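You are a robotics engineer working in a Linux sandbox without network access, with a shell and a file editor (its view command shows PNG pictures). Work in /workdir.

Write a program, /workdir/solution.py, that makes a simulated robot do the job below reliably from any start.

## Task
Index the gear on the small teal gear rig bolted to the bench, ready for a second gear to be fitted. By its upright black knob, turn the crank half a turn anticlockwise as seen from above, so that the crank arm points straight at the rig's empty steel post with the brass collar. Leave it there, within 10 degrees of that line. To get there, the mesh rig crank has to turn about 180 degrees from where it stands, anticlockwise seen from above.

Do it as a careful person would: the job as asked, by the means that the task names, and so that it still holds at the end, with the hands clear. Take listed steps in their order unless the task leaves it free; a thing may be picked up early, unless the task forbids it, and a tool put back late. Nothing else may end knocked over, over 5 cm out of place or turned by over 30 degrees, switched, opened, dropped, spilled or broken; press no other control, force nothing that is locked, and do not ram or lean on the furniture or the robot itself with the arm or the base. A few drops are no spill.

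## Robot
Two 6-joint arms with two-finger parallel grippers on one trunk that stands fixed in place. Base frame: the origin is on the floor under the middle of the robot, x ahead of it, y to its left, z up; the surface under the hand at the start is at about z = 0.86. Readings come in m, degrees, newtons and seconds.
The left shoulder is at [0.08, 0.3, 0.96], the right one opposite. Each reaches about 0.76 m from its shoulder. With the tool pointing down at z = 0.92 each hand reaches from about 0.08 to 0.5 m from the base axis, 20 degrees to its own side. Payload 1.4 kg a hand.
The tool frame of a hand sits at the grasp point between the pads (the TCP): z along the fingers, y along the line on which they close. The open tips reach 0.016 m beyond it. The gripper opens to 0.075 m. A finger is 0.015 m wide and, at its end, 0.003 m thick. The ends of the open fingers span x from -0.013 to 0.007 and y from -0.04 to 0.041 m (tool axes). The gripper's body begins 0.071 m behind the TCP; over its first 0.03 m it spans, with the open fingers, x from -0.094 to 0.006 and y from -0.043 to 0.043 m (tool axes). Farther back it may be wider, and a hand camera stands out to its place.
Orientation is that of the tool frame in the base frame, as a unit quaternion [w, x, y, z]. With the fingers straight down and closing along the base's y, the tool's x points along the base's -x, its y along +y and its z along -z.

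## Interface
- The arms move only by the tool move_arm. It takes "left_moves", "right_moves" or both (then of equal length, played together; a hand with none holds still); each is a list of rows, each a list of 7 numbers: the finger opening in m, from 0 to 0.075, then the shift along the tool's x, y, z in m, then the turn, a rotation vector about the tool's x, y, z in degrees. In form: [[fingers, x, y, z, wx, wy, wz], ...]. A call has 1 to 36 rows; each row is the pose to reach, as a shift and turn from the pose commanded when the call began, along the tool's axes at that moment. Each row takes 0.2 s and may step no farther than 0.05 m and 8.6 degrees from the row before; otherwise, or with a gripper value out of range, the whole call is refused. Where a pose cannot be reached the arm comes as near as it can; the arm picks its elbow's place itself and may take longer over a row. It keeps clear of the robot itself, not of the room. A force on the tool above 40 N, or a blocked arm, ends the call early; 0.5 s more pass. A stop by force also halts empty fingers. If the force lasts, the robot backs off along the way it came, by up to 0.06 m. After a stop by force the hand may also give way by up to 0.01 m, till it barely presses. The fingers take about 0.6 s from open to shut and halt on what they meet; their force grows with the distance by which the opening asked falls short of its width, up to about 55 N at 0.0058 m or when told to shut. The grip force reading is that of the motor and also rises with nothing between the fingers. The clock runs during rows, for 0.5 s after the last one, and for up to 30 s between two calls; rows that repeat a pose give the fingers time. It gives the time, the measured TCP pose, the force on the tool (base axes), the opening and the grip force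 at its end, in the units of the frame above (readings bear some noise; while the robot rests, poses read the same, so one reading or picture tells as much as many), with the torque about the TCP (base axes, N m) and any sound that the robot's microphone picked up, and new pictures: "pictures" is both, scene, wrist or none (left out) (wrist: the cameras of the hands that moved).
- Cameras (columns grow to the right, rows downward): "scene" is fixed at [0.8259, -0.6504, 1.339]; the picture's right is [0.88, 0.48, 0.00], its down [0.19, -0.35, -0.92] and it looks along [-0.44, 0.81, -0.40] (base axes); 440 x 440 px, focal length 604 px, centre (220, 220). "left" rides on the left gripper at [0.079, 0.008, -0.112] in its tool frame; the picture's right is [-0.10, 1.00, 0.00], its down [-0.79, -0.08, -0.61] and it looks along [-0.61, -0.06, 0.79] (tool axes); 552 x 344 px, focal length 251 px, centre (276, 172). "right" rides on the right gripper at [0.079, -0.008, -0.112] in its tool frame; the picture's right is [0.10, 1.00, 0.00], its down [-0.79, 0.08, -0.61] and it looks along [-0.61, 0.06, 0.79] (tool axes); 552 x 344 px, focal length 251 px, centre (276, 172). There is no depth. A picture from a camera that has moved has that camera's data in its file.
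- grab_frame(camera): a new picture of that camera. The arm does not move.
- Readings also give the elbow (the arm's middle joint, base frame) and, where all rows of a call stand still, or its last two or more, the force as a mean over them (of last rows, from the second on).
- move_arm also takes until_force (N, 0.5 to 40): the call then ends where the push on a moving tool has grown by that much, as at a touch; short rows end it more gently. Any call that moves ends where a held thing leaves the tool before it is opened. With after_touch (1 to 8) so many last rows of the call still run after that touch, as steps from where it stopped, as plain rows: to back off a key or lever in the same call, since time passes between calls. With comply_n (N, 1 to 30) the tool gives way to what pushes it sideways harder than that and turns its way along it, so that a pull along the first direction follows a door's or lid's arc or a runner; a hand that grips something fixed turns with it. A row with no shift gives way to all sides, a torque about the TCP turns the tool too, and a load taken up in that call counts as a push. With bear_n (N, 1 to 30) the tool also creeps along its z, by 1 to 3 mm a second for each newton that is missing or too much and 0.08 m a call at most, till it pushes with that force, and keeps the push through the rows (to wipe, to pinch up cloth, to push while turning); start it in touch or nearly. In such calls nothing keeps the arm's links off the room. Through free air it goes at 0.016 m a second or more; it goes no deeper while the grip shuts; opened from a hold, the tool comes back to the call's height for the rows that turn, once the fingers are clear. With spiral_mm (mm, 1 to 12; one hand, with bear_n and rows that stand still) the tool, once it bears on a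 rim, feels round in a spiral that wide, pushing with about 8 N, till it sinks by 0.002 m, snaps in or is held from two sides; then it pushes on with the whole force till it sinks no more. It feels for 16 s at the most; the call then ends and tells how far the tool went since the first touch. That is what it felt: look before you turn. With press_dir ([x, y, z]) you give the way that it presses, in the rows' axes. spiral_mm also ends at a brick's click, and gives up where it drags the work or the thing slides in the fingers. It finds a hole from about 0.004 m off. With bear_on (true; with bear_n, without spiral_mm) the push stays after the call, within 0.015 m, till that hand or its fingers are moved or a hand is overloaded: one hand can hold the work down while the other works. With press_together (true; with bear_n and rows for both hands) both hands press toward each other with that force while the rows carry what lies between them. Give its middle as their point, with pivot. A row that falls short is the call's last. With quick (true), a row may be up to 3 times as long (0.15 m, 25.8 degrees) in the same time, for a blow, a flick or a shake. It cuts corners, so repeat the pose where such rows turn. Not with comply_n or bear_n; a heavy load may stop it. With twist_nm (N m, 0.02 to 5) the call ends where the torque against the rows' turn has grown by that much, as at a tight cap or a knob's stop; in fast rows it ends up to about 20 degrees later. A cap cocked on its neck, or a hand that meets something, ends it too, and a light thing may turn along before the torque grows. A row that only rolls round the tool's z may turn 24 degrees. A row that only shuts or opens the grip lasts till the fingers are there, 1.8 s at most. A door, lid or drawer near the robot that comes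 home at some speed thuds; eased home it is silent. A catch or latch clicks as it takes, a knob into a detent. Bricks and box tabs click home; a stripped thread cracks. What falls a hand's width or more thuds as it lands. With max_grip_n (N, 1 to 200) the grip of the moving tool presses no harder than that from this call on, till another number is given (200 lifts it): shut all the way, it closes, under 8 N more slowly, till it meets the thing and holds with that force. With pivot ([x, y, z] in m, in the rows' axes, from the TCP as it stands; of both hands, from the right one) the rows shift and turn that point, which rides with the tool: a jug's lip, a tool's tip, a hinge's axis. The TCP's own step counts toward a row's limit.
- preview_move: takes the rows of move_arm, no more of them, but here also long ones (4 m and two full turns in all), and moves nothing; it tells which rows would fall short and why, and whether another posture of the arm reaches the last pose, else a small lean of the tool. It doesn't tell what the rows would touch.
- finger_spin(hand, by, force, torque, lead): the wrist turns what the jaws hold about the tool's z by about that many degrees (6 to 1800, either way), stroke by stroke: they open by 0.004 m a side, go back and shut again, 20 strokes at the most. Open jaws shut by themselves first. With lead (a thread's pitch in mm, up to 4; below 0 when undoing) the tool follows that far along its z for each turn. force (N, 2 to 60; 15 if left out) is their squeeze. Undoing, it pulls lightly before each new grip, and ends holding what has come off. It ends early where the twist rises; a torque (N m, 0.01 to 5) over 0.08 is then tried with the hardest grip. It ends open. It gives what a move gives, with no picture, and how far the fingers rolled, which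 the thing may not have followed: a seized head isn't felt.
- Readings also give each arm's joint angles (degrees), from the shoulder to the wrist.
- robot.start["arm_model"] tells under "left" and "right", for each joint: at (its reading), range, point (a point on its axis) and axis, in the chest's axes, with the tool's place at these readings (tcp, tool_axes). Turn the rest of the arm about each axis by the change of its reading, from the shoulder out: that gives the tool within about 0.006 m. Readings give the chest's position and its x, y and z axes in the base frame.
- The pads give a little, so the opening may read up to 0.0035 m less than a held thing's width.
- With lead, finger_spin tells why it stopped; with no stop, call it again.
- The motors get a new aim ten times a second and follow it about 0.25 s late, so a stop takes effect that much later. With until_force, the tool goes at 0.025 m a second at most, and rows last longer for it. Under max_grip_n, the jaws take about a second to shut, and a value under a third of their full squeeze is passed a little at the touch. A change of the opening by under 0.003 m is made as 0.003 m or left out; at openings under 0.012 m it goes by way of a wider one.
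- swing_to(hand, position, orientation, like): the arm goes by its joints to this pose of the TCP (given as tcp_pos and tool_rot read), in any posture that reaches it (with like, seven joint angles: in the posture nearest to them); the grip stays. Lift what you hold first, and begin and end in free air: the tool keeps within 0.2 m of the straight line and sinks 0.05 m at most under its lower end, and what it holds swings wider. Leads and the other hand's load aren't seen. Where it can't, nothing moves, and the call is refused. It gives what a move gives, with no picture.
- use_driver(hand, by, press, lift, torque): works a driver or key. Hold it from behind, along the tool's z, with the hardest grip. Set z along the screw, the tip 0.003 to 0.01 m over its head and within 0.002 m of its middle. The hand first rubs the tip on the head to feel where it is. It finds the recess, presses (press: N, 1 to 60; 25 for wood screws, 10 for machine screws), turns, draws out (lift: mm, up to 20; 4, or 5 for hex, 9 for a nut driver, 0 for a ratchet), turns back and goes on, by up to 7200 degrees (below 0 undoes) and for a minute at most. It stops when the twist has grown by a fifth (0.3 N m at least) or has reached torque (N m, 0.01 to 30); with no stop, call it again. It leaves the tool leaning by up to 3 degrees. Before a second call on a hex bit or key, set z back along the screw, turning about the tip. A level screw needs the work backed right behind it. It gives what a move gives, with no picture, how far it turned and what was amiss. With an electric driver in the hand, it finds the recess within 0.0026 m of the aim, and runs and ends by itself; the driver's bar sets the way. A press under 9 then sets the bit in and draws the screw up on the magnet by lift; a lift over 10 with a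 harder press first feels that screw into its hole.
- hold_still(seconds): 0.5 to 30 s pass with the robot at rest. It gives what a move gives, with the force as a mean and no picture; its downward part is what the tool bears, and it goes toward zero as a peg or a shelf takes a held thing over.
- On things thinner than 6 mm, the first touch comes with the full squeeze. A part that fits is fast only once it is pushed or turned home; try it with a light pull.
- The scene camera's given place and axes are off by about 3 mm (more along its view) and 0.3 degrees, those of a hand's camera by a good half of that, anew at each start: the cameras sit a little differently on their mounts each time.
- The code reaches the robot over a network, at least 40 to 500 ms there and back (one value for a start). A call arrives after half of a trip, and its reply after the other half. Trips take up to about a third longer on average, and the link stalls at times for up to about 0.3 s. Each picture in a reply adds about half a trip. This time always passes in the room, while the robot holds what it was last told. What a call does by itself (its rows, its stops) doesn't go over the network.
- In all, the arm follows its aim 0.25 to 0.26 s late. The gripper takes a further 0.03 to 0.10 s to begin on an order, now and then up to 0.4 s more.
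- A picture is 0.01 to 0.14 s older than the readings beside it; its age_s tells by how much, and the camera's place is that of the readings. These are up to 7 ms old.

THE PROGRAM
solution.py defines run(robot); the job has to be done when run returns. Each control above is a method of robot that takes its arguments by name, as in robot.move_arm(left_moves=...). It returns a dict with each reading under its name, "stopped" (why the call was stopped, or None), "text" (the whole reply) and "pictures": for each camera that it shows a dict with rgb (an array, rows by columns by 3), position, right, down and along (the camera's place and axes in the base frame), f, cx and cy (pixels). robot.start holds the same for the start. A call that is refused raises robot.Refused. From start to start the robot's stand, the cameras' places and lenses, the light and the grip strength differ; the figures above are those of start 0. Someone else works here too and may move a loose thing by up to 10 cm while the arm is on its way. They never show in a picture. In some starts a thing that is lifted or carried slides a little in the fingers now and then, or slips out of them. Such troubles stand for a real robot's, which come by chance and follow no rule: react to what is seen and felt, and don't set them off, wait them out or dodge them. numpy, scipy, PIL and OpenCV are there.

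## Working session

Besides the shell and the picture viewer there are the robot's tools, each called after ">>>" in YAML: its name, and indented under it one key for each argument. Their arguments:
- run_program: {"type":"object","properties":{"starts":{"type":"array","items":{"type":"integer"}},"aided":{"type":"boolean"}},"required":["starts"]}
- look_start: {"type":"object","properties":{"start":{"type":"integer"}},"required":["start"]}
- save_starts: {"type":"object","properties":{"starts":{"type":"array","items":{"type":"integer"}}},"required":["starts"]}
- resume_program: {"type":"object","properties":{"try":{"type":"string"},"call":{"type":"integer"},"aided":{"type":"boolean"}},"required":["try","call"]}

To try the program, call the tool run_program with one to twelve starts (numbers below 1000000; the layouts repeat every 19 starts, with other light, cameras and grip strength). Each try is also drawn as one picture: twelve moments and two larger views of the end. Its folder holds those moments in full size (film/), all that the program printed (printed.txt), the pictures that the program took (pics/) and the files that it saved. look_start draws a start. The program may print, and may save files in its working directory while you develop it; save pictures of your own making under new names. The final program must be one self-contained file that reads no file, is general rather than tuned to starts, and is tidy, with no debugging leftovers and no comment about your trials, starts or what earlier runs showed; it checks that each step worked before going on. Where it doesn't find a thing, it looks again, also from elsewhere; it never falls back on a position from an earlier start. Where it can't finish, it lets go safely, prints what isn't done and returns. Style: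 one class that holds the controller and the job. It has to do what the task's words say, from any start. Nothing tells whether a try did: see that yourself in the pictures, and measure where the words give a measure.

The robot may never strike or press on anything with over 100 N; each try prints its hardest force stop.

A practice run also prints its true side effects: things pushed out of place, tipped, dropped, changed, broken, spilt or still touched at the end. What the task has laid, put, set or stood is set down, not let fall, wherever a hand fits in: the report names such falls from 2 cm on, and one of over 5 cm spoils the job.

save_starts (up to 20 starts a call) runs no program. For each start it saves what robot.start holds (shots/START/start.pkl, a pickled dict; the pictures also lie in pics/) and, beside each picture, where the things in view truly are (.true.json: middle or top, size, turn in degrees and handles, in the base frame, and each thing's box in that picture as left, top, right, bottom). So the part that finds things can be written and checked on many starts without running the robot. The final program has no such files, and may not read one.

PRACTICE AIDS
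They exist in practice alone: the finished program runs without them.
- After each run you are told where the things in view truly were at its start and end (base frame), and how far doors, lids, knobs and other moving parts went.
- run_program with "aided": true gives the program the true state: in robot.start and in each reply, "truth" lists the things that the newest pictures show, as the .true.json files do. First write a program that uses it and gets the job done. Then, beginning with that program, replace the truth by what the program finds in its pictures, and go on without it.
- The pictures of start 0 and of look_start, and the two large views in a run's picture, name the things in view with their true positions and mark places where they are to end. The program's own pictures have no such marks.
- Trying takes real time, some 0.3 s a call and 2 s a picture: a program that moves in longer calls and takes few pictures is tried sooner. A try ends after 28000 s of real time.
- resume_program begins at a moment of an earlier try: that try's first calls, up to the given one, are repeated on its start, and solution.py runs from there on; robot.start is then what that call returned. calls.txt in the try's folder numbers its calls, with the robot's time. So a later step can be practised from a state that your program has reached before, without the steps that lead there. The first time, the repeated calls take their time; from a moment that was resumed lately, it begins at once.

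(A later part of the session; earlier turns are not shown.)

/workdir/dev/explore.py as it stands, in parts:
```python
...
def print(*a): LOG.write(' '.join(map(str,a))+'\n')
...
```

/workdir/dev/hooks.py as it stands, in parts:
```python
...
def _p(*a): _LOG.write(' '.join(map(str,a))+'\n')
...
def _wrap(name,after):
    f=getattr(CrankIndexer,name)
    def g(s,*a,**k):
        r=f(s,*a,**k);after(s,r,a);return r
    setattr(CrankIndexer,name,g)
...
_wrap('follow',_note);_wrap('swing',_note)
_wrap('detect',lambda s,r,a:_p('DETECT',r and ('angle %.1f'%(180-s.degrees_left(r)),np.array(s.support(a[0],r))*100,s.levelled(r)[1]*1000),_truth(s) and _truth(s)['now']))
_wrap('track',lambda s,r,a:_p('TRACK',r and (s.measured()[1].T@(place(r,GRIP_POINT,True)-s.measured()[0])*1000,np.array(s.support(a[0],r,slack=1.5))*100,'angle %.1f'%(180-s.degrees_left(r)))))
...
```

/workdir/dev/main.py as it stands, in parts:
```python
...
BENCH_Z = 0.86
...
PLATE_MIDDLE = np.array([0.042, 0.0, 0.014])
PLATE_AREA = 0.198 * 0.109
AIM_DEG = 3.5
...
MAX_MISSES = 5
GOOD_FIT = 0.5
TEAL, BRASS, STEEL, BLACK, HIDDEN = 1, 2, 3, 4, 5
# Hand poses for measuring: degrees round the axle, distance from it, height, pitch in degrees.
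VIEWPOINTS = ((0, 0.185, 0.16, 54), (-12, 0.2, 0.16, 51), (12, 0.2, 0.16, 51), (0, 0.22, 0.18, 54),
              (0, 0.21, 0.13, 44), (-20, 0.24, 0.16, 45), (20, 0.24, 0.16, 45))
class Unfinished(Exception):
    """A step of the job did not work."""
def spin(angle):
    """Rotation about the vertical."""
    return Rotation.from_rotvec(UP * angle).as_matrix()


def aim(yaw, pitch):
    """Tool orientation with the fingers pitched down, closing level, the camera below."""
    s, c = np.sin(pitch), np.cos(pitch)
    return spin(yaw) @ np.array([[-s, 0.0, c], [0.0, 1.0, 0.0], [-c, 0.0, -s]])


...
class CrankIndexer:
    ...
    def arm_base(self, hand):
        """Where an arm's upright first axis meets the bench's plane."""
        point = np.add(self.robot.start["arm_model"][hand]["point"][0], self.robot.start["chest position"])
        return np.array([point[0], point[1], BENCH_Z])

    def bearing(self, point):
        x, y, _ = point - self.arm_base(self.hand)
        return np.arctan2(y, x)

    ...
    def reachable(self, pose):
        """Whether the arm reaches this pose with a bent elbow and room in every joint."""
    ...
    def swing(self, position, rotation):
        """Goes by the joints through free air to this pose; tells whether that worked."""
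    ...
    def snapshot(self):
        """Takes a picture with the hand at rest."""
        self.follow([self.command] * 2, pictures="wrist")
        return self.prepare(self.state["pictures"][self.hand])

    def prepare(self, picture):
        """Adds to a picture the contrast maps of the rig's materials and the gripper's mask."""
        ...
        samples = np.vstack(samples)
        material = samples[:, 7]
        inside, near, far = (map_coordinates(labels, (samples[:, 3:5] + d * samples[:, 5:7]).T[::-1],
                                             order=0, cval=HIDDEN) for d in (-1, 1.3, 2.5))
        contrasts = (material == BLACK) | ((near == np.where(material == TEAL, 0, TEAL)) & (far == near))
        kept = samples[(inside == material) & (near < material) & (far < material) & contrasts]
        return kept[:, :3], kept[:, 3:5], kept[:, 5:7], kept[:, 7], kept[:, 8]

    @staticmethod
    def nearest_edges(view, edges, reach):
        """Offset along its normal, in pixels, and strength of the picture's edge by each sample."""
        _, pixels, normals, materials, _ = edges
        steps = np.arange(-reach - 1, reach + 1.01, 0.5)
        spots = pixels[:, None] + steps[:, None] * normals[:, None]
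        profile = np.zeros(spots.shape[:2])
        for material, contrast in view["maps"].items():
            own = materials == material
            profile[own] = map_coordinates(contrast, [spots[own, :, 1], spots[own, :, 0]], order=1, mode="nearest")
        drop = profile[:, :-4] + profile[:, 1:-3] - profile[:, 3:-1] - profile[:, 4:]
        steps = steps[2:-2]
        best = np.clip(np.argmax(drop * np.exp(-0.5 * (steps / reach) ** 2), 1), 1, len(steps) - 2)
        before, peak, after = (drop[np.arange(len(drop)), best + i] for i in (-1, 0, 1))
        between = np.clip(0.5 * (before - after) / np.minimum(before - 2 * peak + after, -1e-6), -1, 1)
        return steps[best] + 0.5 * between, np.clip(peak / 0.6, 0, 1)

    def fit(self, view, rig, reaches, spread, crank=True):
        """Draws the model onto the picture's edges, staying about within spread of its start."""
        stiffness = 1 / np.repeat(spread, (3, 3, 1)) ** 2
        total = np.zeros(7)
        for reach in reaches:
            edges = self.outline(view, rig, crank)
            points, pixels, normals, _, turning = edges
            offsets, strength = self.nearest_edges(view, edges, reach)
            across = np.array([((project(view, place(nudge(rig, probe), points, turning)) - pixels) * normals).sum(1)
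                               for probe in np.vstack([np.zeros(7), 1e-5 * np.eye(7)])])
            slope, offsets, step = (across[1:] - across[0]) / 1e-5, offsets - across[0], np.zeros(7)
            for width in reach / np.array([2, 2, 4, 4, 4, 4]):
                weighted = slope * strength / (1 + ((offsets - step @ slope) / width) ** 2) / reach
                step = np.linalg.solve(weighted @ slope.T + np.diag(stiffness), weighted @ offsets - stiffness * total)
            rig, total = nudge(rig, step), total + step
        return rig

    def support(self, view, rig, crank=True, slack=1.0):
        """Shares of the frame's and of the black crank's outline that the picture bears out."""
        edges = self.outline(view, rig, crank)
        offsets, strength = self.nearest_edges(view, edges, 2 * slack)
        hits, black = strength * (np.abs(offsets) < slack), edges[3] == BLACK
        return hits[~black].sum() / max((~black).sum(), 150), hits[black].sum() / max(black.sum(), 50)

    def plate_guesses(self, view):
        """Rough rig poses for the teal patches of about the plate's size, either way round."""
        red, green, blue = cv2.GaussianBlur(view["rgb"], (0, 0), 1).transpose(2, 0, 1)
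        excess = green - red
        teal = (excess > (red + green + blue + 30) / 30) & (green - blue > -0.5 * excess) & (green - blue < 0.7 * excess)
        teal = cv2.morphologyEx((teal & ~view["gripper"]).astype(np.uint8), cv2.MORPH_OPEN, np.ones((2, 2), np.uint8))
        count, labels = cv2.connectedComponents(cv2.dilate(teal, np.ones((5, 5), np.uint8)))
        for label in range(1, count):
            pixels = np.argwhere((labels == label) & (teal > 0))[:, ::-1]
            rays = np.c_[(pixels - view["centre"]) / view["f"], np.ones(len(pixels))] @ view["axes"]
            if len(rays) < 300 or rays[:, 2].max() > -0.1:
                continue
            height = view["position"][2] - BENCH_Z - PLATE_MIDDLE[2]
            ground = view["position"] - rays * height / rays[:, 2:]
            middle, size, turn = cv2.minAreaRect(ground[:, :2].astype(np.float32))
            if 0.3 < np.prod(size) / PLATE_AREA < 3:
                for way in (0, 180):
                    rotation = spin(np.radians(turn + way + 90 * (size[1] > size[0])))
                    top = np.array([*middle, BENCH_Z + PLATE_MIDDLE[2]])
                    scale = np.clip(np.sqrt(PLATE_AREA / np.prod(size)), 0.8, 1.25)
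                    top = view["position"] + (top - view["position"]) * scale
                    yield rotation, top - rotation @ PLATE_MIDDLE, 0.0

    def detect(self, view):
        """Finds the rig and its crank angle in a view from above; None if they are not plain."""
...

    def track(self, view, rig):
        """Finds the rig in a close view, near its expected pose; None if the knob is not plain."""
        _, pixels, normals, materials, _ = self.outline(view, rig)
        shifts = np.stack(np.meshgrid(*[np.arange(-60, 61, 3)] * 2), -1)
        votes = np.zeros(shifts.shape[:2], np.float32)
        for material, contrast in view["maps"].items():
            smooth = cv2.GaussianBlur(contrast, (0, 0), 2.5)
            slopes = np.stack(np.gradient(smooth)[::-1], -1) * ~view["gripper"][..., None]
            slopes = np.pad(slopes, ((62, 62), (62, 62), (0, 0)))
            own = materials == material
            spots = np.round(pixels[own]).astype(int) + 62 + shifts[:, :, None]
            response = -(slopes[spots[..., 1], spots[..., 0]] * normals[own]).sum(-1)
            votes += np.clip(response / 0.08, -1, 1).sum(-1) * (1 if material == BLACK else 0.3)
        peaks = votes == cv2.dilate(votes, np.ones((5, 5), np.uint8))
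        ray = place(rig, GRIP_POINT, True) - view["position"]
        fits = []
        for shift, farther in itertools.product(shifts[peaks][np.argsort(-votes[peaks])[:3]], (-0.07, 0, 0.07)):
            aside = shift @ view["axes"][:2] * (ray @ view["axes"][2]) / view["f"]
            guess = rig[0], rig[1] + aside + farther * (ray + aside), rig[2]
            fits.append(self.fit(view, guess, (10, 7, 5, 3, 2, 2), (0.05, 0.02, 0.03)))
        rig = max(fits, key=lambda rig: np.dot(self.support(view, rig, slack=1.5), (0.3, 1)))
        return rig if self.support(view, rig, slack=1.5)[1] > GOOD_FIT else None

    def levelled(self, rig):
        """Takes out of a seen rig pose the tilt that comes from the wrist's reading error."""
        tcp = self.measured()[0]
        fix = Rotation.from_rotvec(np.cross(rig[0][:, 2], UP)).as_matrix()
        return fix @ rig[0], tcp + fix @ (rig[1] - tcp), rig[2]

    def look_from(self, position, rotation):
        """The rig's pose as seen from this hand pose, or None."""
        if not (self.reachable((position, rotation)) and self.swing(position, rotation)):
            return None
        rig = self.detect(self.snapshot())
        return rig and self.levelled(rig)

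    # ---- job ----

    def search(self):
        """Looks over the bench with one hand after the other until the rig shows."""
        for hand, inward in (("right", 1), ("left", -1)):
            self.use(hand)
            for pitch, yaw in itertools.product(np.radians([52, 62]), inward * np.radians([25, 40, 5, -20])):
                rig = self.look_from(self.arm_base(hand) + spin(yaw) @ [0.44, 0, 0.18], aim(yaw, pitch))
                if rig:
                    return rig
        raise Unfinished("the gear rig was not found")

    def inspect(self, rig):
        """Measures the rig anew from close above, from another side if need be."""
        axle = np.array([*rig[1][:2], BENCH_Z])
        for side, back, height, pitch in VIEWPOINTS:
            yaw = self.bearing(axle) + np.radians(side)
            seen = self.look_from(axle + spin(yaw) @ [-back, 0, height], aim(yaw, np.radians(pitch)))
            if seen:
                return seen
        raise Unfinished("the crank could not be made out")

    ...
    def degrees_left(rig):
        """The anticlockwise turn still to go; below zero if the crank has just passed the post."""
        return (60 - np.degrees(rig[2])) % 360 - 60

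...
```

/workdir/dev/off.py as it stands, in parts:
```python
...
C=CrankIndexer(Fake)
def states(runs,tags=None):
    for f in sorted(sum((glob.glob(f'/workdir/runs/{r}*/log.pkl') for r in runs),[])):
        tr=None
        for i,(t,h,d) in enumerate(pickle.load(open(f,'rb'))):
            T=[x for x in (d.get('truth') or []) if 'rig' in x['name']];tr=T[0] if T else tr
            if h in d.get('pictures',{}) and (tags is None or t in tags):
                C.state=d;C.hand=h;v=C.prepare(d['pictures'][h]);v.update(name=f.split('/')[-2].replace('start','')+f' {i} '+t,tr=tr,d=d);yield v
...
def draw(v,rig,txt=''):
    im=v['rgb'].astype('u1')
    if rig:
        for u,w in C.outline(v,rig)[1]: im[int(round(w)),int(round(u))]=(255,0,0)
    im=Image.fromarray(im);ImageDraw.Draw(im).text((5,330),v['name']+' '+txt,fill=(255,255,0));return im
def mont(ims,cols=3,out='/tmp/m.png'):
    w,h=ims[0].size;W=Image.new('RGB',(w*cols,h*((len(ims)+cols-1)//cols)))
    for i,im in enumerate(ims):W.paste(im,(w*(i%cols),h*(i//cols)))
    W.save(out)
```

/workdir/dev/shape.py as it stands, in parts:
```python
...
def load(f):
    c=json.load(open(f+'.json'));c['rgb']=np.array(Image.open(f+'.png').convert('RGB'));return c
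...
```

>>> run_program:
  starts: [1,0,2,4]
  aided: true

```text
start 1: the program ran to its end; ended at 120 s after 60 calls; force stops 0; side effects: none; picture: runs/010_start1/film.png
truly, at the start (base frame, m): mesh rig crank middle [0.71, 0.009, 0.9], turned to 0.0 degrees (shut 0.0, open 360.0); ink pad middle [0.51, -0.4, 0.868], turned -90.0 degrees; 15 mm spanner middle [0.62, 0.405, 0.864], turned -88.0 degrees; steel parts tray middle [0.65, 0.22, 0.871], turned -90.0 degrees; sponge middle [0.655, -0.2, 0.876]; bench scale tare button middle [0.644, -0.465, 0.879], slid to -0.0 (shut 0.0, open 0.002); bench scale middle [0.73, -0.41, 0.869], turned -90.0 degrees; new change gear middle [0.75, 0.35, 0.866], turned -90.0 degrees; steel tender panel middle [0.65, 0.59, 0.861], turned -90.0 degrees; job card middle [0.68, -0.58, 0.861], turned -87.0 degrees
truly, at the end (base frame, m): mesh rig crank middle [0.71, -0.005, 0.9], turned to 181.1 degrees (shut 0.0, open 360.0); sponge middle [0.655, -0.2, 0.876]; 15 mm spanner middle [0.62, 0.405, 0.864], turned -88.0 degrees; steel parts tray middle [0.65, 0.22, 0.871], turned -90.0 degrees; thick slide block middle [0.81, 0.038, 0.867], turned -95.0 degrees; pot of small nuts middle [0.79, -0.27, 0.898], turned -90.0 degrees; thin slide block middle [0.81, 0.1, 0.865], turned -86.0 degrees; ink pad middle [0.51, -0.4, 0.868], turned -90.0 degrees; new change gear middle [0.75, 0.35, 0.866], turned -90.0 degrees; gauge lifting knob middle [0.916, -0.115, 1.041], slid to -0.0 (shut 0.0, open 0.024); bench scale middle [0.73, -0.41, 0.869], turned -90.0 degrees; steel tender panel middle [0.65, 0.59, 0.861], turned -90.0 degrees; weighing dish middle [0.88, -0.26, 0.878], turned -90.0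 degrees; test pump lever middle [0.915, 0.097, 1.052], turned to -0.0 degrees (shut 0.0, open 40.0); bench scale tare button middle [0.644, -0.465, 0.879], slid to -0.0 (shut 0.0, open 0.002); let-off valve middle [0.962, 0.005, 0.93], turned to 0.0 degrees (shut 0.0, open 90.0)
truly, parts that move: mesh rig crank turns from 0 (shut) to 360 (open) degrees: 0 at the start, -1.5 to 181.1 on the way, 181.1 at the end; bench scale tare button slides from 0 (shut) to 2 (open) mm: -0 at the start, -0 to -0 on the way, -0 at the end; test pump lever turns from 0 (shut) to 40 (open) degrees: -0 at the start, -0 to -0 on the way, -0 at the end; let-off valve turns from 0 (shut) to 90 (open) degrees: 0 at the start, 0 to 0 on the way, 0 at the end; gauge lifting knob slides from 0 (shut) to 24 (open) mm: -0 at the start, -0 to -0 on the way, -0 at the end; pump ram slides from 0 (shut) to 32 (open) mm: 0 at the start, 0 to 0 on the way, 0 at the end; pressure needle turns from 0 (shut) to 270 (open) degrees: 0 at the start, 0 to 0 on the way, 0 at the end; vice jaw slides from 0 (shut) to 80 (open) mm: 0 at the start, 0 to 0 on the way, 0 at the end
Done: the crank points at the post, 1.3 degrees off the line.

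start 0: the program ran to its end; ended at 112 s after 55 calls; force stops 0; side effects: none; picture: runs/010_start0/film.png
truly, at the start (base frame, m): mesh rig crank middle [0.66, -0.041, 0.9], turned to 0.0 degrees (shut 0.0, open 360.0); ink pad middle [0.46, -0.45, 0.868], turned -90.0 degrees; 15 mm spanner middle [0.57, 0.355, 0.864], turned -88.0 degrees; sponge middle [0.605, -0.25, 0.876]; steel parts tray middle [0.6, 0.17, 0.871], turned -90.0 degrees; bench scale tare button middle [0.594, -0.515, 0.879], slid to -0.0 (shut 0.0, open 0.002); new change gear middle [0.7, 0.3, 0.866], turned -90.0 degrees; steel tender panel middle [0.6, 0.54, 0.861], turned -90.0 degrees; bench scale middle [0.68, -0.46, 0.869], turned -90.0 degrees; oily eccentric middle [0.73, 0.52, 0.868], turned -40.0 degrees; job card middle [0.63, -0.63, 0.861], turned -87.0 degrees; thin slide block middle [0.76, 0.05, 0.865], turned -86.0 degrees; sanding block middle [0.605, 0.695, 0.875], turned -2.0 degrees
truly, at the end (base frame, m): mesh rig crank middle [0.66, -0.055, 0.9], turned to 180.6 degrees (shut 0.0, open 360.0); 15 mm spanner middle [0.57, 0.355, 0.864], turned -88.0 degrees; sponge middle [0.605, -0.25, 0.876]; steel parts tray middle [0.6, 0.17, 0.871], turned -90.0 degrees; new change gear middle [0.7, 0.3, 0.866], turned -90.0 degrees; steel tender panel middle [0.6, 0.54, 0.861], turned -90.0 degrees; thick slide block middle [0.76, -0.012, 0.867], turned -95.0 degrees; pot of small nuts middle [0.74, -0.32, 0.898], turned -90.0 degrees; thin slide block middle [0.76, 0.05, 0.865], turned -86.0 degrees; gauge lifting knob middle [0.866, -0.165, 1.041], slid to -0.0 (shut 0.0, open 0.024); oily eccentric middle [0.73, 0.52, 0.868], turned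 -40.0 degrees; test pump lever middle [0.865, 0.047, 1.052], turned to -0.0 degrees (shut 0.0, open 40.0); weighing dish middle [0.83, -0.31, 0.878], turned -90.0 degrees; let-off valve middle [0.912, -0.045, 0.93], turned to 0.0 degrees (shut 0.0, open 90.0); pump ram middle [0.865, 0.13, 0.973], slid to 0.0 (shut 0.0, open 0.032); sanding block middle [0.605, 0.695, 0.875], turned -2.0 degrees
truly, parts that move: mesh rig crank turns from 0 (shut) to 360 (open) degrees: 0 at the start, -0.2 to 180.7 on the way, 180.6 at the end; bench scale tare button slides from 0 (shut) to 2 (open) mm: -0 at the start, -0 to -0 on the way, -0 at the end; gauge lifting knob slides from 0 (shut) to 24 (open) mm: -0 at the start, -0 to -0 on the way, -0 at the end; test pump lever turns from 0 (shut) to 40 (open) degrees: -0 at the start, -0 to -0 on the way, -0 at the end; let-off valve turns from 0 (shut) to 90 (open) degrees: 0 at the start, 0 to 0 on the way, 0 at the end; pump ram slides from 0 (shut) to 32 (open) mm: 0 at the start, 0 to 0 on the way, 0 at the end
Done: the crank points at the post, 0.8 degrees off the line.

start 2: the program ran to its end; ended at 102 s after 53 calls; force stops 0; side effects: none; picture: runs/010_start2/film.png
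truly, at the start (base frame, m): mesh rig crank middle [0.71, -0.041, 0.9], turned to 0.0 degrees (shut 0.0, open 360.0); ink pad middle [0.51, -0.45, 0.868], turned -90.0 degrees; 15 mm spanner middle [0.62, 0.355, 0.864], turned -88.0 degrees; sponge middle [0.655, -0.25, 0.876]; steel parts tray middle [0.65, 0.17, 0.871], turned -90.0 degrees; bench scale tare button middle [0.644, -0.515, 0.879], slid to -0.0 (shut 0.0, open 0.002); steel tender panel middle [0.65, 0.54, 0.861], turned -90.0 degrees; new change gear middle [0.75, 0.3, 0.866], turned -90.0 degrees; bench scale middle [0.73, -0.46, 0.869], turned -90.0 degrees; job card middle [0.68, -0.63, 0.861], turned -87.0 degrees; oily eccentric middle [0.78, 0.52, 0.868], turned -40.0 degrees
truly, at the end (base frame, m): mesh rig crank middle [0.71, -0.055, 0.9], turned to 179.3 degrees (shut 0.0, open 360.0); sponge middle [0.655, -0.25, 0.876]; 15 mm spanner middle [0.62, 0.355, 0.864], turned -88.0 degrees; steel parts tray middle [0.65, 0.17, 0.871], turned -90.0 degrees; thick slide block middle [0.81, -0.012, 0.867], turned -95.0 degrees; steel tender panel middle [0.65, 0.54, 0.861], turned -90.0 degrees; pot of small nuts middle [0.79, -0.32, 0.898], turned -90.0 degrees; thin slide block middle [0.81, 0.05, 0.865], turned -86.0 degrees; new change gear middle [0.75, 0.3, 0.866], turned -90.0 degrees; gauge lifting knob middle [0.916, -0.165, 1.041], slid to -0.0 (shut 0.0, open 0.024); test pump lever middle [0.915, 0.047, 1.052], turned to -0.0 degrees (shut 0.0, open 40.0); weighing dish middle [0.88, -0.31, 0.878], turned -90.0 degrees; let-off valve middle [0.962, -0.045, 0.93], turned to 0.0 degrees (shut 0.0, open 90.0); oily eccentric middle [0.78, 0.52, 0.868], turned -40.0 degrees; pump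 ram middle [0.915, 0.13, 0.973], slid to 0.0 (shut 0.0, open 0.032)
truly, parts that move: mesh rig crank turns from 0 (shut) to 360 (open) degrees: 0 at the start, -0.1 to 179.3 on the way, 179.3 at the end; bench scale tare button slides from 0 (shut) to 2 (open) mm: -0 at the start, -0 to -0 on the way, -0 at the end; gauge lifting knob slides from 0 (shut) to 24 (open) mm: -0 at the start, -0 to -0 on the way, -0 at the end; test pump lever turns from 0 (shut) to 40 (open) degrees: -0 at the start, -0 to -0 on the way, -0 at the end; let-off valve turns from 0 (shut) to 90 (open) degrees: 0 at the start, 0 to 0 on the way, 0 at the end; pump ram slides from 0 (shut) to 32 (open) mm: 0 at the start, 0 to 0 on the way, 0 at the end
Done: the crank points at the post, 1.3 degrees off the line.

start 4: the program ran to its end; ended at 126 s after 60 calls; force stops 0; side effects: none; picture: runs/010_start4/film.png
truly, at the start (base frame, m): mesh rig crank middle [0.71, 0.009, 0.9], turned to 0.0 degrees (shut 0.0, open 360.0); ink pad middle [0.51, -0.4, 0.868], turned -90.0 degrees; 15 mm spanner middle [0.62, 0.405, 0.864], turned -88.0 degrees; steel parts tray middle [0.65, 0.22, 0.871], turned -90.0 degrees; sponge middle [0.655, -0.2, 0.876]; bench scale tare button middle [0.644, -0.465, 0.879], slid to -0.0 (shut 0.0, open 0.002); bench scale middle [0.73, -0.41, 0.869], turned -90.0 degrees; steel tender panel middle [0.65, 0.59, 0.861], turned -90.0 degrees; pot of small nuts middle [0.79, -0.27, 0.898], turned -90.0 degrees; job card middle [0.68, -0.58, 0.861], turned -87.0 degrees
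truly, at the end (base frame, m): mesh rig crank middle [0.71, -0.005, 0.9], turned to 180.4 degrees (shut 0.0, open 360.0); sponge middle [0.655, -0.2, 0.876]; 15 mm spanner middle [0.62, 0.405, 0.864], turned -88.0 degrees; steel parts tray middle [0.65, 0.22, 0.871], turned -90.0 degrees; thick slide block middle [0.81, 0.038, 0.867], turned -95.0 degrees; pot of small nuts middle [0.79, -0.27, 0.898], turned -90.0 degrees; thin slide block middle [0.81, 0.1, 0.865], turned -86.0 degrees; ink pad middle [0.51, -0.4, 0.868], turned -90.0 degrees; new change gear middle [0.75, 0.35, 0.866], turned -90.0 degrees; gauge lifting knob middle [0.916, -0.115, 1.041], slid to -0.0 (shut 0.0, open 0.024); steel tender panel middle [0.65, 0.59, 0.861], turned -90.0 degrees; test pump lever middle [0.915, 0.097, 1.052], turned to -0.0 degrees (shut 0.0, open 40.0); weighing dish middle [0.88, -0.26, 0.878], turned -90.0 degrees; bench scale middle [0.73, -0.41, 0.869], turned -90.0 degrees; bench scale tare button middle [0.644, -0.465, 0.879], slid to -0.0 (shut 0.0, open 0.002); let-off valve middle [0.962, 0.005, 0.93], turned to 0.0 degrees (shut 0.0, open 90.0)
truly, parts that move: mesh rig crank turns from 0 (shut) to 360 (open) degrees: 0 at the start, 0 to 180.4 on the way, 180.4 at the end; bench scale tare button slides from 0 (shut) to 2 (open) mm: -0 at the start, -0 to -0 on the way, -0 at the end; gauge lifting knob slides from 0 (shut) to 24 (open) mm: -0 at the start, -0 to -0 on the way, -0 at the end; test pump lever turns from 0 (shut) to 40 (open) degrees: -0 at the start, -0 to -0 on the way, -0 at the end; let-off valve turns from 0 (shut) to 90 (open) degrees: 0 at the start, 0 to 0 on the way, 0 at the end; pump ram slides from 0 (shut) to 32 (open) mm: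 0 at the start, 0 to 0 on the way, 0 at the end; pressure needle turns from 0 (shut) to 270 (open) degrees: 0 at the start, 0 to 0 on the way, 0 at the end; degreaser spray trigger turns from 0 (shut) to 20 (open) degrees: -0 at the start, -0 to -0 on the way, -0 at the end
Done: the crank points at the post, 0.1 degrees off the line.
```

```bash
cd /workdir; cat > dev/sum.py <<'E'
import sys,glob,re
for d in sorted(sum((glob.glob(f'/workdir/runs/{r}_start*') for r in sys.argv[1:]),[])):
    L=open(d+'/dbg.txt').read().splitlines();print('==',d.split('/')[-1])
    det=[l for l in L if l.startswith('DETECT')];tr=[l for l in L if l.startswith('TRACK')]
    f=lambda l:[float(x) for x in re.findall(r'-?\d+\.?\d*',l)]
    print(' det',' '.join('None' if 'DETECT None' in l else '%.0f%s(%d,%d)'%(f(l)[0],'/%.0f'%f(l)[-1] if len(f(l))>6 else '',f(l)[1],f(l)[2]) for l in det))
    print(' plan',' '.join(l[5:] for l in L if l.startswith('PLAN')))
    print(' track n',len(tr),'none',sum('None' in l for l in tr),'min black',min([f(l)[4] for l in tr if 'None' not in l] or [0]),'hindered',[l.split()[0] for l in L if ' False t' in l])
    F=[(max(abs(x) for x in f(re.search(r'F \[.*?\]',l).group())),l.split()[0]) for l in L if ' F [' in l];print(' maxF',max(F),'ops',[re.search(r'op (\S+)',l).group(1) for l in L if l.startswith('  crank')])
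E
python3 dev/sum.py 010
```

```text
== 010_start0
 det -0/0(87,94) -0/0(85,88) 45/45(87,85) 91/91(86,84) 136/136(86,84) 181/181(85,89)
 plan [45.1  0.5 30. ] [45.   0.8 30. ] [44.5  1.  30. ] [44.3  1.  30. ]
 track n 13 none 0 min black 66.3 hindered []
 maxF (7.8, 'take_knob') ops ['0.0196', '0.0199', '0.0199', '0.0203']
== 010_start1
 det -1/0(90,95) -0/0(91,88) -1/0(75,83) 43/44(74,64) 88/87(74,75) 134/133(72,89) 134/133(89,95) 181/181(87,87)
 plan [ 45.2 -39.   22. ] [ 45.5 -47.5  26. ] [ 46.1 -55.8  22. ] [46.5 -6.2 22. ]
 track n 12 none 0 min black 79.8 hindered []
 maxF (10.8, 'crank') ops ['0.0205', '0.0205', '0.0205', '0.0205']
== 010_start2
 det -1/0(89,90) -0/0(87,87) 44/44(84,90) 88/89(87,82) 134/134(84,83) 179/179(84,90)
 plan [45.1  6.7 22. ] [45.5  6.6 30. ] [45.9 -1.5 30. ] [46.2 -9.8 30. ]
 track n 12 none 0 min black 74.1 hindered []
 maxF (11.9, 'inspect') ops ['0.0204', '0.0206', '0.0206', '0.0206']
== 010_start4
 det -1/0(79,74) -1/0(78,89) -0/0(87,87) 46/45(89,75) 91/91(89,79) 91/91(79,78) 133/134(79,82) 180/180(76,87)
 plan [ 45.1 -39.3  22. ] [ 44.8 -47.3  26. ] [44.6  2.3 26. ] [46.7  1.3 22. ]
 track n 12 none 0 min black 87.0 hindered []
 maxF (11.9, 'inspect') ops ['0.0195', '0.0195', '0.0205', '0.0205']
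```

```bash
cd /workdir/dev; cat > t7.py <<'E'
from off import *
ims=[]
for v in states(['010_start1','010_start4'],['inspect']):
    if C.hand=='left': r=C.detect(v);ims.append(draw(v,r,str(np.array(C.support(v,r)))))
mont(ims[:6])
E
python3 t7.py
```

```text
(no output)
```

View /tmp/m.png

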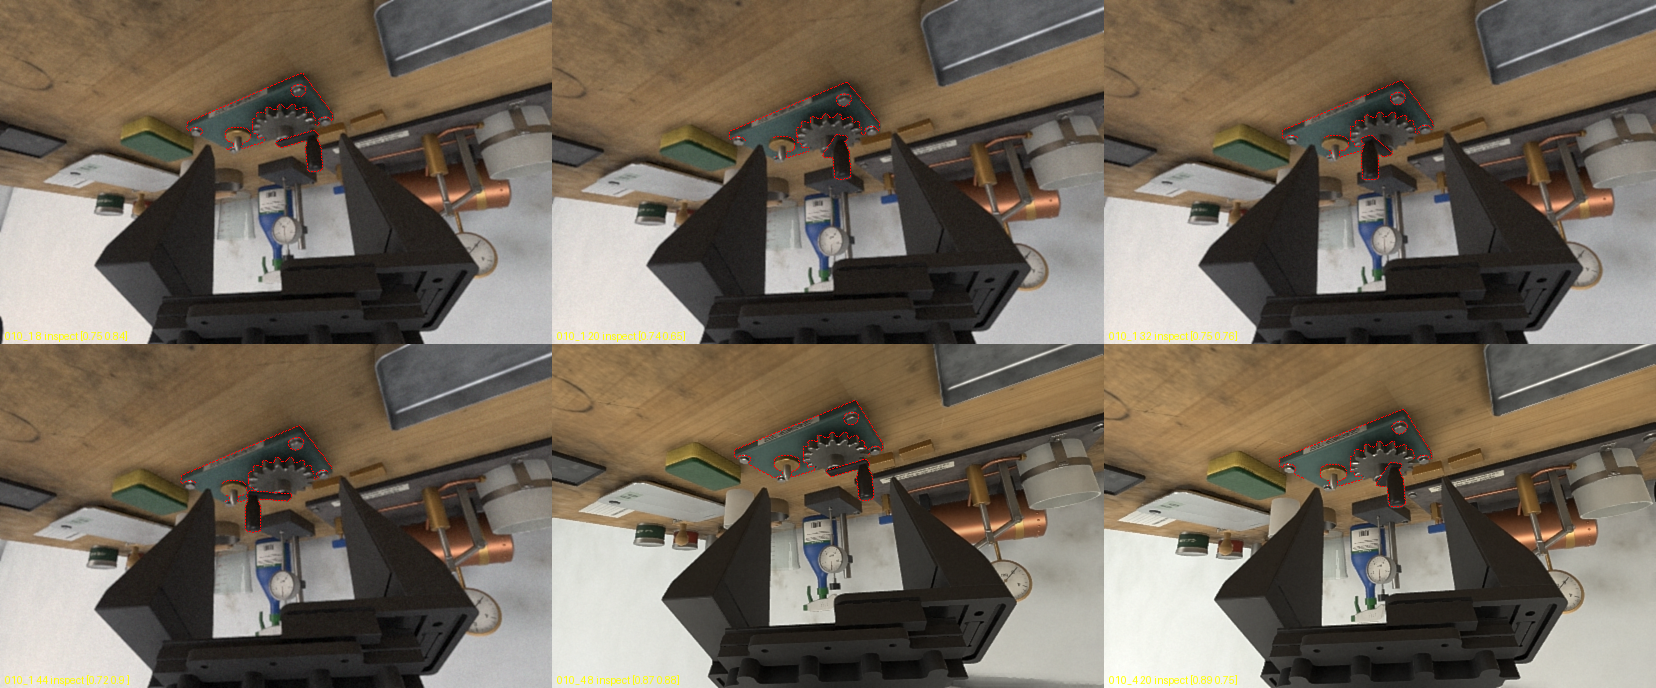

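View /workdir/runs/010_start1/film.png

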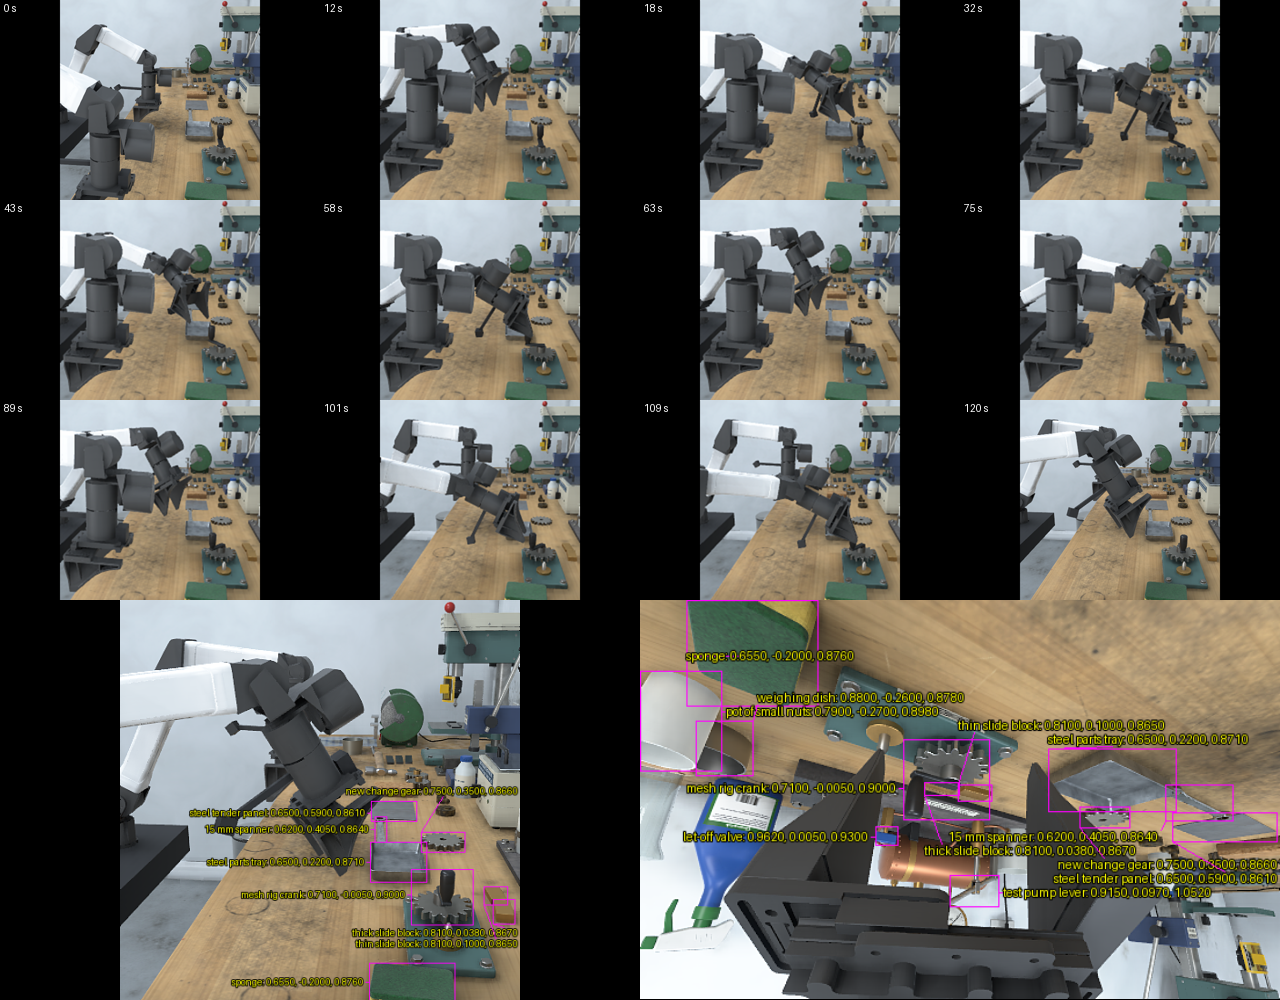

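```bash
cd /workdir/dev; cat > t8.py <<'E'
from off import *
rng=np.random.default_rng(int(sys.argv[2]) if len(sys.argv)>2 else 1);bad=[];n=0;errs=[];nn=0;S=[]
for v in states(sys.argv[1].split(','),['inspect','search','lookA','survey']):
  for k in range(3):
    pic=dict(v['d']['pictures'][C.hand]);g=rng.uniform(.6,1.35)*rng.uniform(.88,1.12,3)**[1,.6,1];b=rng.uniform(.3,1.2);ns=rng.uniform(0,5)
    im=cv2.GaussianBlur(pic['rgb'].astype('f4'),(0,0),b)*g+rng.normal(0,ns,pic['rgb'].shape);pic['rgb']=np.clip(im,0,255).astype('u1')
    w=C.prepare(pic);w['name']=v['name'];r=C.detect(w);n+=1
    if r is None:
        nn+=1;main.GOOD_FIT=0;r=C.detect(w);main.GOOD_FIT=.5
        print(v['name'],'None',g,'%.1f %.1f'%(b,ns),r and (np.array(C.support(w,r)),round(180-C.degrees_left(r)-v['tr']['now'])));bad.append(draw(w,r));continue
    e=180-C.degrees_left(r)-v['tr']['now'];errs.append(e);S.append(min(C.support(w,r)))
    if abs(e)>3: print(v['name'],'WRONG',e,C.support(w,r));bad.insert(0,draw(w,r))
print(n,nn,np.percentile(errs,[0,5,50,95,100]),np.percentile(S,[0,5,50]))
if bad: mont(bad[:6])
main.GOOD_FIT=0;out=[]
for s in range(19):
    st=pickle.load(open(f'/workdir/shots/{s}/start.pkl','rb'));C.state=st
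    for h in('left','right'):
        C.hand=h;w=C.prepare(st['pictures'][h]);r=C.detect(w)
        if r: out.append((s,h,np.array(C.support(w,r)),r[1]))
print(out)
E
time python3 t8.py 007,009,010
```

```text
007_1 1 survey None [1.09 0.93 1.09] 0.6 2.1 (array([0.44, 0.27]), -97)
007_1 1 survey None [0.78 0.81 0.82] 0.7 4.6 (array([0.5 , 0.32]), -68)
007_1 2 lookA None [1.25 1.08 1.02] 0.9 1.7 (array([0.44, 0.25]), -12)
007_1 36 lookA None [1.16 1.11 1.25] 1.1 0.7 (array([0.39, 0.21]), -95)
007_12 1 survey None [1.34 1.27 1.25] 0.3 2.7 (array([0.52, 0.16]), 125)
007_12 1 survey None [0.56 0.65 0.56] 0.7 1.3 (array([0.19, 0.71]), 50)
007_12 1 survey None [1.32 1.19 1.33] 0.6 0.3 (array([0.44, 0.14]), 157)
007_12 2 lookA None [0.89 0.79 0.84] 1.1 4.8 (array([0.52, 0.13]), 129)
007_12 2 lookA None [0.56 0.65 0.6 ] 1.2 4.9 (array([0.56, 0.49]), -2)
007_12 39 lookA None [1.35 1.26 1.19] 0.4 4.5 None
007_4 1 survey None [1.32 1.18 1.17] 0.7 2.8 None
007_4 1 survey None [1.16 1.25 1.1 ] 0.5 0.7 None
007_5 1 survey WRONG -15.180908724392765 (np.float64(0.5613340638297287), np.float64(0.5650984528991911))
007_5 1 survey None [1.35 1.25 1.19] 0.4 4.9 (array([0.51, 0.34]), 187)
007_5 2 lookA None [1.38 1.38 1.19] 0.9 2.5 None
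007_9 1 survey WRONG -4.0224589028269975 (np.float64(0.646663711958016), np.float64(0.723949991773676))
007_9 2 lookA None [0.59 0.65 0.66] 1.0 2.8 (array([0.55, 0.25]), -6)
009_1 2 search None [1.34 1.22 1.4 ] 0.4 1.2 (array([0.43, 0.25]), 134)
009_1 16 inspect None [0.73 0.69 0.58] 1.2 0.2 None
009_1 16 inspect None [1.23 1.17 1.02] 0.8 2.2 None
010_0 2 search None [1.19 1.06 1.11] 0.5 2.0 None
010_0 2 search None [1.38 1.17 1.15] 0.8 2.4 None
010_0 28 inspect None [1.27 1.16 1.35] 0.7 4.5 (array([0.29, 0.13]), -142)
010_0 40 inspect None [1.37 1.34 1.28] 1.2 1.1 None
010_0 40 inspect None [0.65 0.71 0.62] 0.9 2.6 None
010_0 54 inspect None [0.68 0.65 0.58] 0.8 1.0 None
010_1 2 search WRONG -3.446773685602693 (np.float64(0.6946093524747629), np.float64(0.6963423830044422))
010_1 8 inspect WRONG -3.195308369006767 (np.float64(0.5841494236314972), np.float64(0.6537982728746202))
010_1 20 inspect None [0.87 0.77 0.84] 1.0 5.0 (array([0.45, 0.39]), 100)
010_1 20 inspect None [1.04 1.03 0.93] 0.5 4.0 (array([0.53, 0.25]), -56)
010_1 32 inspect None [1.04 1.06 1.23] 0.7 0.3 None
010_1 32 inspect None [0.77 0.69 0.69] 1.2 2.4 (array([0.47, 0.35]), 15)
010_1 44 inspect None [1.08 1.02 1.16] 0.6 3.3 None
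010_1 44 inspect None [1.27 1.37 1.14] 0.5 0.6 None
010_2 2 search WRONG -4.051715187316006 (np.float64(0.7611419477380393), np.float64(0.7406560940335888))
010_2 16 inspect WRONG -4.893475128546299 (np.float64(0.7244370515880456), np.float64(0.912535289744357))
010_2 16 inspect WRONG -3.7001572984177358 (np.float64(0.7704450395108908), np.float64(0.9117760423457983))
010_4 20 inspect None [0.59 0.65 0.56] 0.5 0.1 None
010_4 32 inspect None [0.77 0.83 0.72] 1.2 3.0 None
010_4 35 inspect None [1.06 1.   0.91] 0.4 4.8 None
156 33 [-15.18  -3.13  -0.41   0.95   1.44] [0.54 0.59 0.72]
[]
real	0m43.353s
user	0m43.288s
sys	0m0.256s
```

```bash
cd /workdir; python3 - <<'E'
s=open('dev/main.py').read()
old=s[s.index("    def plate_guesses(self, view):"):s.index("    def track(self, view, rig):")]
new='''    @staticmethod
    def teal_patches(view):
        """Pixels of each teal patch, under several white balances."""
        smooth = cv2.GaussianBlur(view["rgb"], (0, 0), 1.2)
        for red_gain, blue_gain in itertools.product((1, 0.88, 1.13, 0.78, 1.27), (1, 1.13, 0.88)):
            red, green, blue = (smooth * np.float32([red_gain, 1, blue_gain])).transpose(2, 0, 1)
            excess = green - red
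            teal = (excess > (red + green + blue + 30) / 30) & (np.abs(green - blue - 0.1 * excess) < 0.6 * excess)
            teal = (teal & ~view["gripper"]).astype(np.uint8)
            teal = cv2.morphologyEx(teal, cv2.MORPH_OPEN, np.ones((3, 3), np.uint8))
            _, labels = cv2.connectedComponents(cv2.dilate(teal, np.ones((5, 5), np.uint8)))
            labels *= teal
            for label in 1 + np.flatnonzero(np.bincount(labels.ravel())[1:] > 300):
                yield np.argwhere(labels == label)[:, ::-1]

    def plate_guesses(self, view):
        """Rough rig poses for the teal patches most like the plate in size, either way round."""
        eye, found = view["position"], []
        for pixels in self.teal_patches(view):
            rays = np.c_[(pixels - view["centre"]) / view["f"], np.ones(len(pixels))] @ view["axes"]
            if rays[:, 2].max() > -0.1:
                continue
            ground = eye - rays * (eye[2] - BENCH_Z - PLATE_MIDDLE[2]) / rays[:, 2:]
            middle, size, turn = cv2.minAreaRect(ground[:, :2].astype(np.float32))
            ratios = np.maximum(np.sort(size)[::-1] / PLATE_SIZE, 0.01)
            scale = np.clip(np.prod(ratios) ** -0.5, 0.8, 1.25)
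            top = eye + (np.array([*middle, ground[0, 2]]) - eye) * scale
            found.append((np.abs(np.log(ratios)).sum(), top, np.radians(turn + 90 * (size[1] > size[0]))))
        chosen = []
        for misfit, top, yaw in sorted(found, key=lambda patch: patch[0]):
            if misfit < 1.5 and all(np.linalg.norm(top - other) > 0.012 for other, _ in chosen):
                chosen.append((top, yaw))
        return [(spin(yaw + way), top - spin(yaw + way) @ PLATE_MIDDLE, 0.0)
                for top, yaw in chosen[:8] for way in (0, np.pi)]

    def detect(self, view):
        """Finds the rig and its crank angle in a view from above; gives (quality, rig pose)."""
        spread = (0.1, 0.04, 0.1)
        frames = [self.fit(view, guess, (14, 10, 7, 5, 3, 2, 2), spread, crank=False)
                  for guess in self.plate_guesses(view)]
        if not frames:
            return 0.0, None
        rotation, position, _ = max(frames, key=lambda rig: self.support(view, rig, crank=False)[0])
        trials = [(rotation, position, angle) for angle in np.radians(np.arange(0, 360, 7.5))]
        trials.sort(key=lambda rig: -self.support(view, rig, slack=2.5)[1])
        fits = [self.fit(view, rig, (5, 3, 2, 2, 2), spread) for rig in trials[:5]]
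        rig = max(fits, key=lambda rig: sum(self.support(view, rig)))
        upright = rig[0][2, 2] > np.cos(np.radians(15))
        return min(self.support(view, rig)) * upright, rig

'''
s=s.replace(old,new)
s=s.replace("PLATE_AREA = 0.198 * 0.109","PLATE_SIZE = np.array([0.198, 0.109])")
s=s.replace("GOOD_FIT = 0.5\n","FAIR_FIT, GOOD_FIT = 0.45, 0.62\n").replace("slack=1.5)[1] > GOOD_FIT else None","slack=1.5)[1] > FAIR_FIT else None")
old=s[s.index("    def look_from(self"):s.index("    # ---- job ----")]
new='''    def look_from(self, position, rotation):
        """What the camera makes of the rig from this hand pose, as (quality, rig pose)."""
        if not (self.reachable((position, rotation)) and self.swing(position, rotation)):
            return 0.0, None
        quality, rig = self.detect(self.snapshot())
        return quality, rig and self.levelled(rig)

'''
s=s.replace(old,new)
s=s.replace('''                rig = self.look_from(self.arm_base(hand) + spin(yaw) @ [0.44, 0, 0.18], aim(yaw, pitch))
                if rig:
''','''                quality, rig = self.look_from(self.arm_base(hand) + spin(yaw) @ [0.44, 0, 0.18], aim(yaw, pitch))
                if quality > FAIR_FIT:
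''')
old=s[s.index("        axle = np.array([*rig[1][:2], BENCH_Z])"):s.index("    @staticmethod\n    def degrees_left")]
new='''        axle, sightings = np.array([*rig[1][:2], BENCH_Z]), []
        for side, back, height, pitch in VIEWPOINTS:
            yaw = self.bearing(axle) + np.radians(side)
            sightings.append(self.look_from(axle + spin(yaw) @ [-back, 0, height], aim(yaw, np.radians(pitch))))
            if sightings[-1][0] > GOOD_FIT:
                break
        quality, rig = max(sightings, key=lambda sighting: sighting[0])
        if quality < FAIR_FIT:
            raise Unfinished("the crank could not be made out")
        return rig

'''
s=s.replace(old,new)
open('dev/main.py','w').write(s)
h=open('dev/hooks.py').read()
h=h.replace("_wrap('detect',lambda s,r,a:_p('DETECT',r and ('angle %.1f'%(180-s.degrees_left(r)),np.array(s.support(a[0],r))*100,s.levelled(r)[1]*1000)","_wrap('detect',lambda s,r,a:_p('DETECT',r[1] and ('angle %.1f'%(180-s.degrees_left(r[1])),np.array(s.support(a[0],r[1]))*100,s.levelled(r[1])[1]*1000)")
open('dev/hooks.py','w').write(h)
E
cd dev; cat > t8.py <<'E'
from off import *
rng=np.random.default_rng(int(sys.argv[2]) if len(sys.argv)>2 else 1);bad=[];n=0;errs=[];nn=0;S=[];t0=time.time();fin=[]
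for v in states(sys.argv[1].split(','),['inspect','search','lookA','survey']):
  for k in range(3):
    pic=dict(v['d']['pictures'][C.hand]);g=rng.uniform(.6,1.35)*rng.uniform(.88,1.12,3)**[1,.6,1];b=rng.uniform(.3,1.2);ns=rng.uniform(0,5)
    im=cv2.GaussianBlur(pic['rgb'].astype('f4'),(0,0),b)*g+rng.normal(0,ns,pic['rgb'].shape);pic['rgb']=np.clip(im,0,255).astype('u1')
    w=C.prepare(pic);w['name']=v['name'];q,r=C.detect(w);n+=1
    e=r and 180-C.degrees_left(r)-v['tr']['now']
    if q<GOOD_FIT or abs(e)>3:
        print(v['name'],'q %.2f'%q,g,'%.1f %.1f'%(b,ns),r and (np.array(C.support(w,r)),round(e,1)),v['tr']['now']);bad.append((-abs(e or 99),draw(w,r)))
    if q>FAIR_FIT:
        errs.append(e);S.append(q)
        if abs(v['tr']['now']-180)<20: fin.append(e)
print(n,len(errs),np.percentile(errs,[0,5,50,95,100]),np.percentile(S,[0,5,50]),'final',np.percentile(fin,[0,50,100]),(time.time()-t0)/n)
if bad: mont([i for _,i in sorted(bad,key=lambda x:x[0])[:6]])
out=[]
for s in range(19):
    st=pickle.load(open(f'/workdir/shots/{s}/start.pkl','rb'));C.state=st
    for h in('left','right'):
        C.hand=h;w=C.prepare(st['pictures'][h]);q,r=C.detect(w);out.append(q)
print('no rig',max(out))
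E
time python3 t8.py 007,009,010
```

```text
007_1 1 survey q 0.18 [0.78 0.81 0.82] 0.7 4.6 (array([0.52, 0.18]), np.float64(75.1)) 0.0
007_12 2 lookA q 0.52 [0.89 0.79 0.84] 1.1 4.8 (array([0.63, 0.52]), np.float64(0.1)) 0.0
007_12 2 lookA q 0.49 [0.56 0.65 0.6 ] 1.2 4.9 (array([0.58, 0.49]), np.float64(-0.2)) 0.0
007_12 2 lookA q 0.59 [0.73 0.69 0.7 ] 0.9 0.7 (array([0.67, 0.59]), np.float64(-0.8)) 0.0
007_12 39 lookA q 0.60 [0.94 0.97 1.08] 0.9 0.8 (array([0.6 , 0.68]), np.float64(1.2)) 202.7
007_3 2 lookA q 0.59 [0.66 0.62 0.71] 1.2 3.0 (array([0.68, 0.59]), np.float64(-0.5)) 0.0
007_9 1 survey q 0.62 [0.64 0.71 0.72] 0.9 3.7 (array([0.62, 0.73]), np.float64(-3.8)) 0.0
007_9 2 lookA q 0.60 [0.59 0.65 0.66] 1.0 2.8 (array([0.66, 0.6 ]), np.float64(-0.9)) 0.0
010_1 2 search q 0.70 [0.84 0.79 0.88] 1.1 4.9 (array([0.71, 0.7 ]), np.float64(-3.0)) 0.0
010_1 8 inspect q 0.59 [0.68 0.71 0.75] 1.1 3.9 (array([0.59, 0.65]), np.float64(-2.2)) 0.0
010_1 20 inspect q 0.55 [0.87 0.77 0.84] 1.0 5.0 (array([0.64, 0.55]), np.float64(1.1)) 43.8
010_1 32 inspect q 0.61 [0.87 0.96 0.95] 1.1 3.6 (array([0.63, 0.61]), np.float64(0.5)) 86.8
010_1 32 inspect q 0.54 [0.77 0.69 0.69] 1.2 2.4 (array([0.65, 0.54]), np.float64(1.1)) 86.8
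010_1 44 inspect q 0.00 [1.27 1.37 1.14] 0.5 0.6 (array([0.69, 0.26]), np.float64(-71.3)) 133.4
010_2 2 search q 0.52 [0.88 0.92 0.99] 1.1 0.9 (array([0.72, 0.52]), np.float64(-1.7)) 0.0
010_2 2 search q 0.74 [0.97 1.09 1.14] 0.7 3.9 (array([0.74, 0.75]), np.float64(-4.5)) 0.0
010_2 16 inspect q 0.73 [1.12 1.26 1.17] 0.5 4.0 (array([0.73, 0.89]), np.float64(-3.7)) 43.5
010_2 28 inspect q 0.58 [0.7  0.73 0.73] 1.2 1.8 (array([0.7 , 0.58]), np.float64(0.1)) 88.6
010_4 20 inspect q 0.61 [1.07 1.14 1.17] 1.1 1.8 (array([0.68, 0.61]), np.float64(-0.1)) 45.3
010_4 32 inspect q 0.60 [0.77 0.83 0.72] 1.2 3.0 (array([0.69, 0.6 ]), np.float64(0.1)) 91.1
010_4 47 inspect q 0.55 [0.62 0.72 0.69] 0.9 0.4 (array([0.68, 0.55]), np.float64(-0.8)) 133.9
156 154 [-4.52 -2.   -0.31  1.08  1.81] [0.49 0.59 0.73] final [-1.27 -0.12  1.49] 0.5195362124687586
no rig 0.12175382918368662
real	1m31.108s
user	1m31.261s
sys	0m0.653s
```

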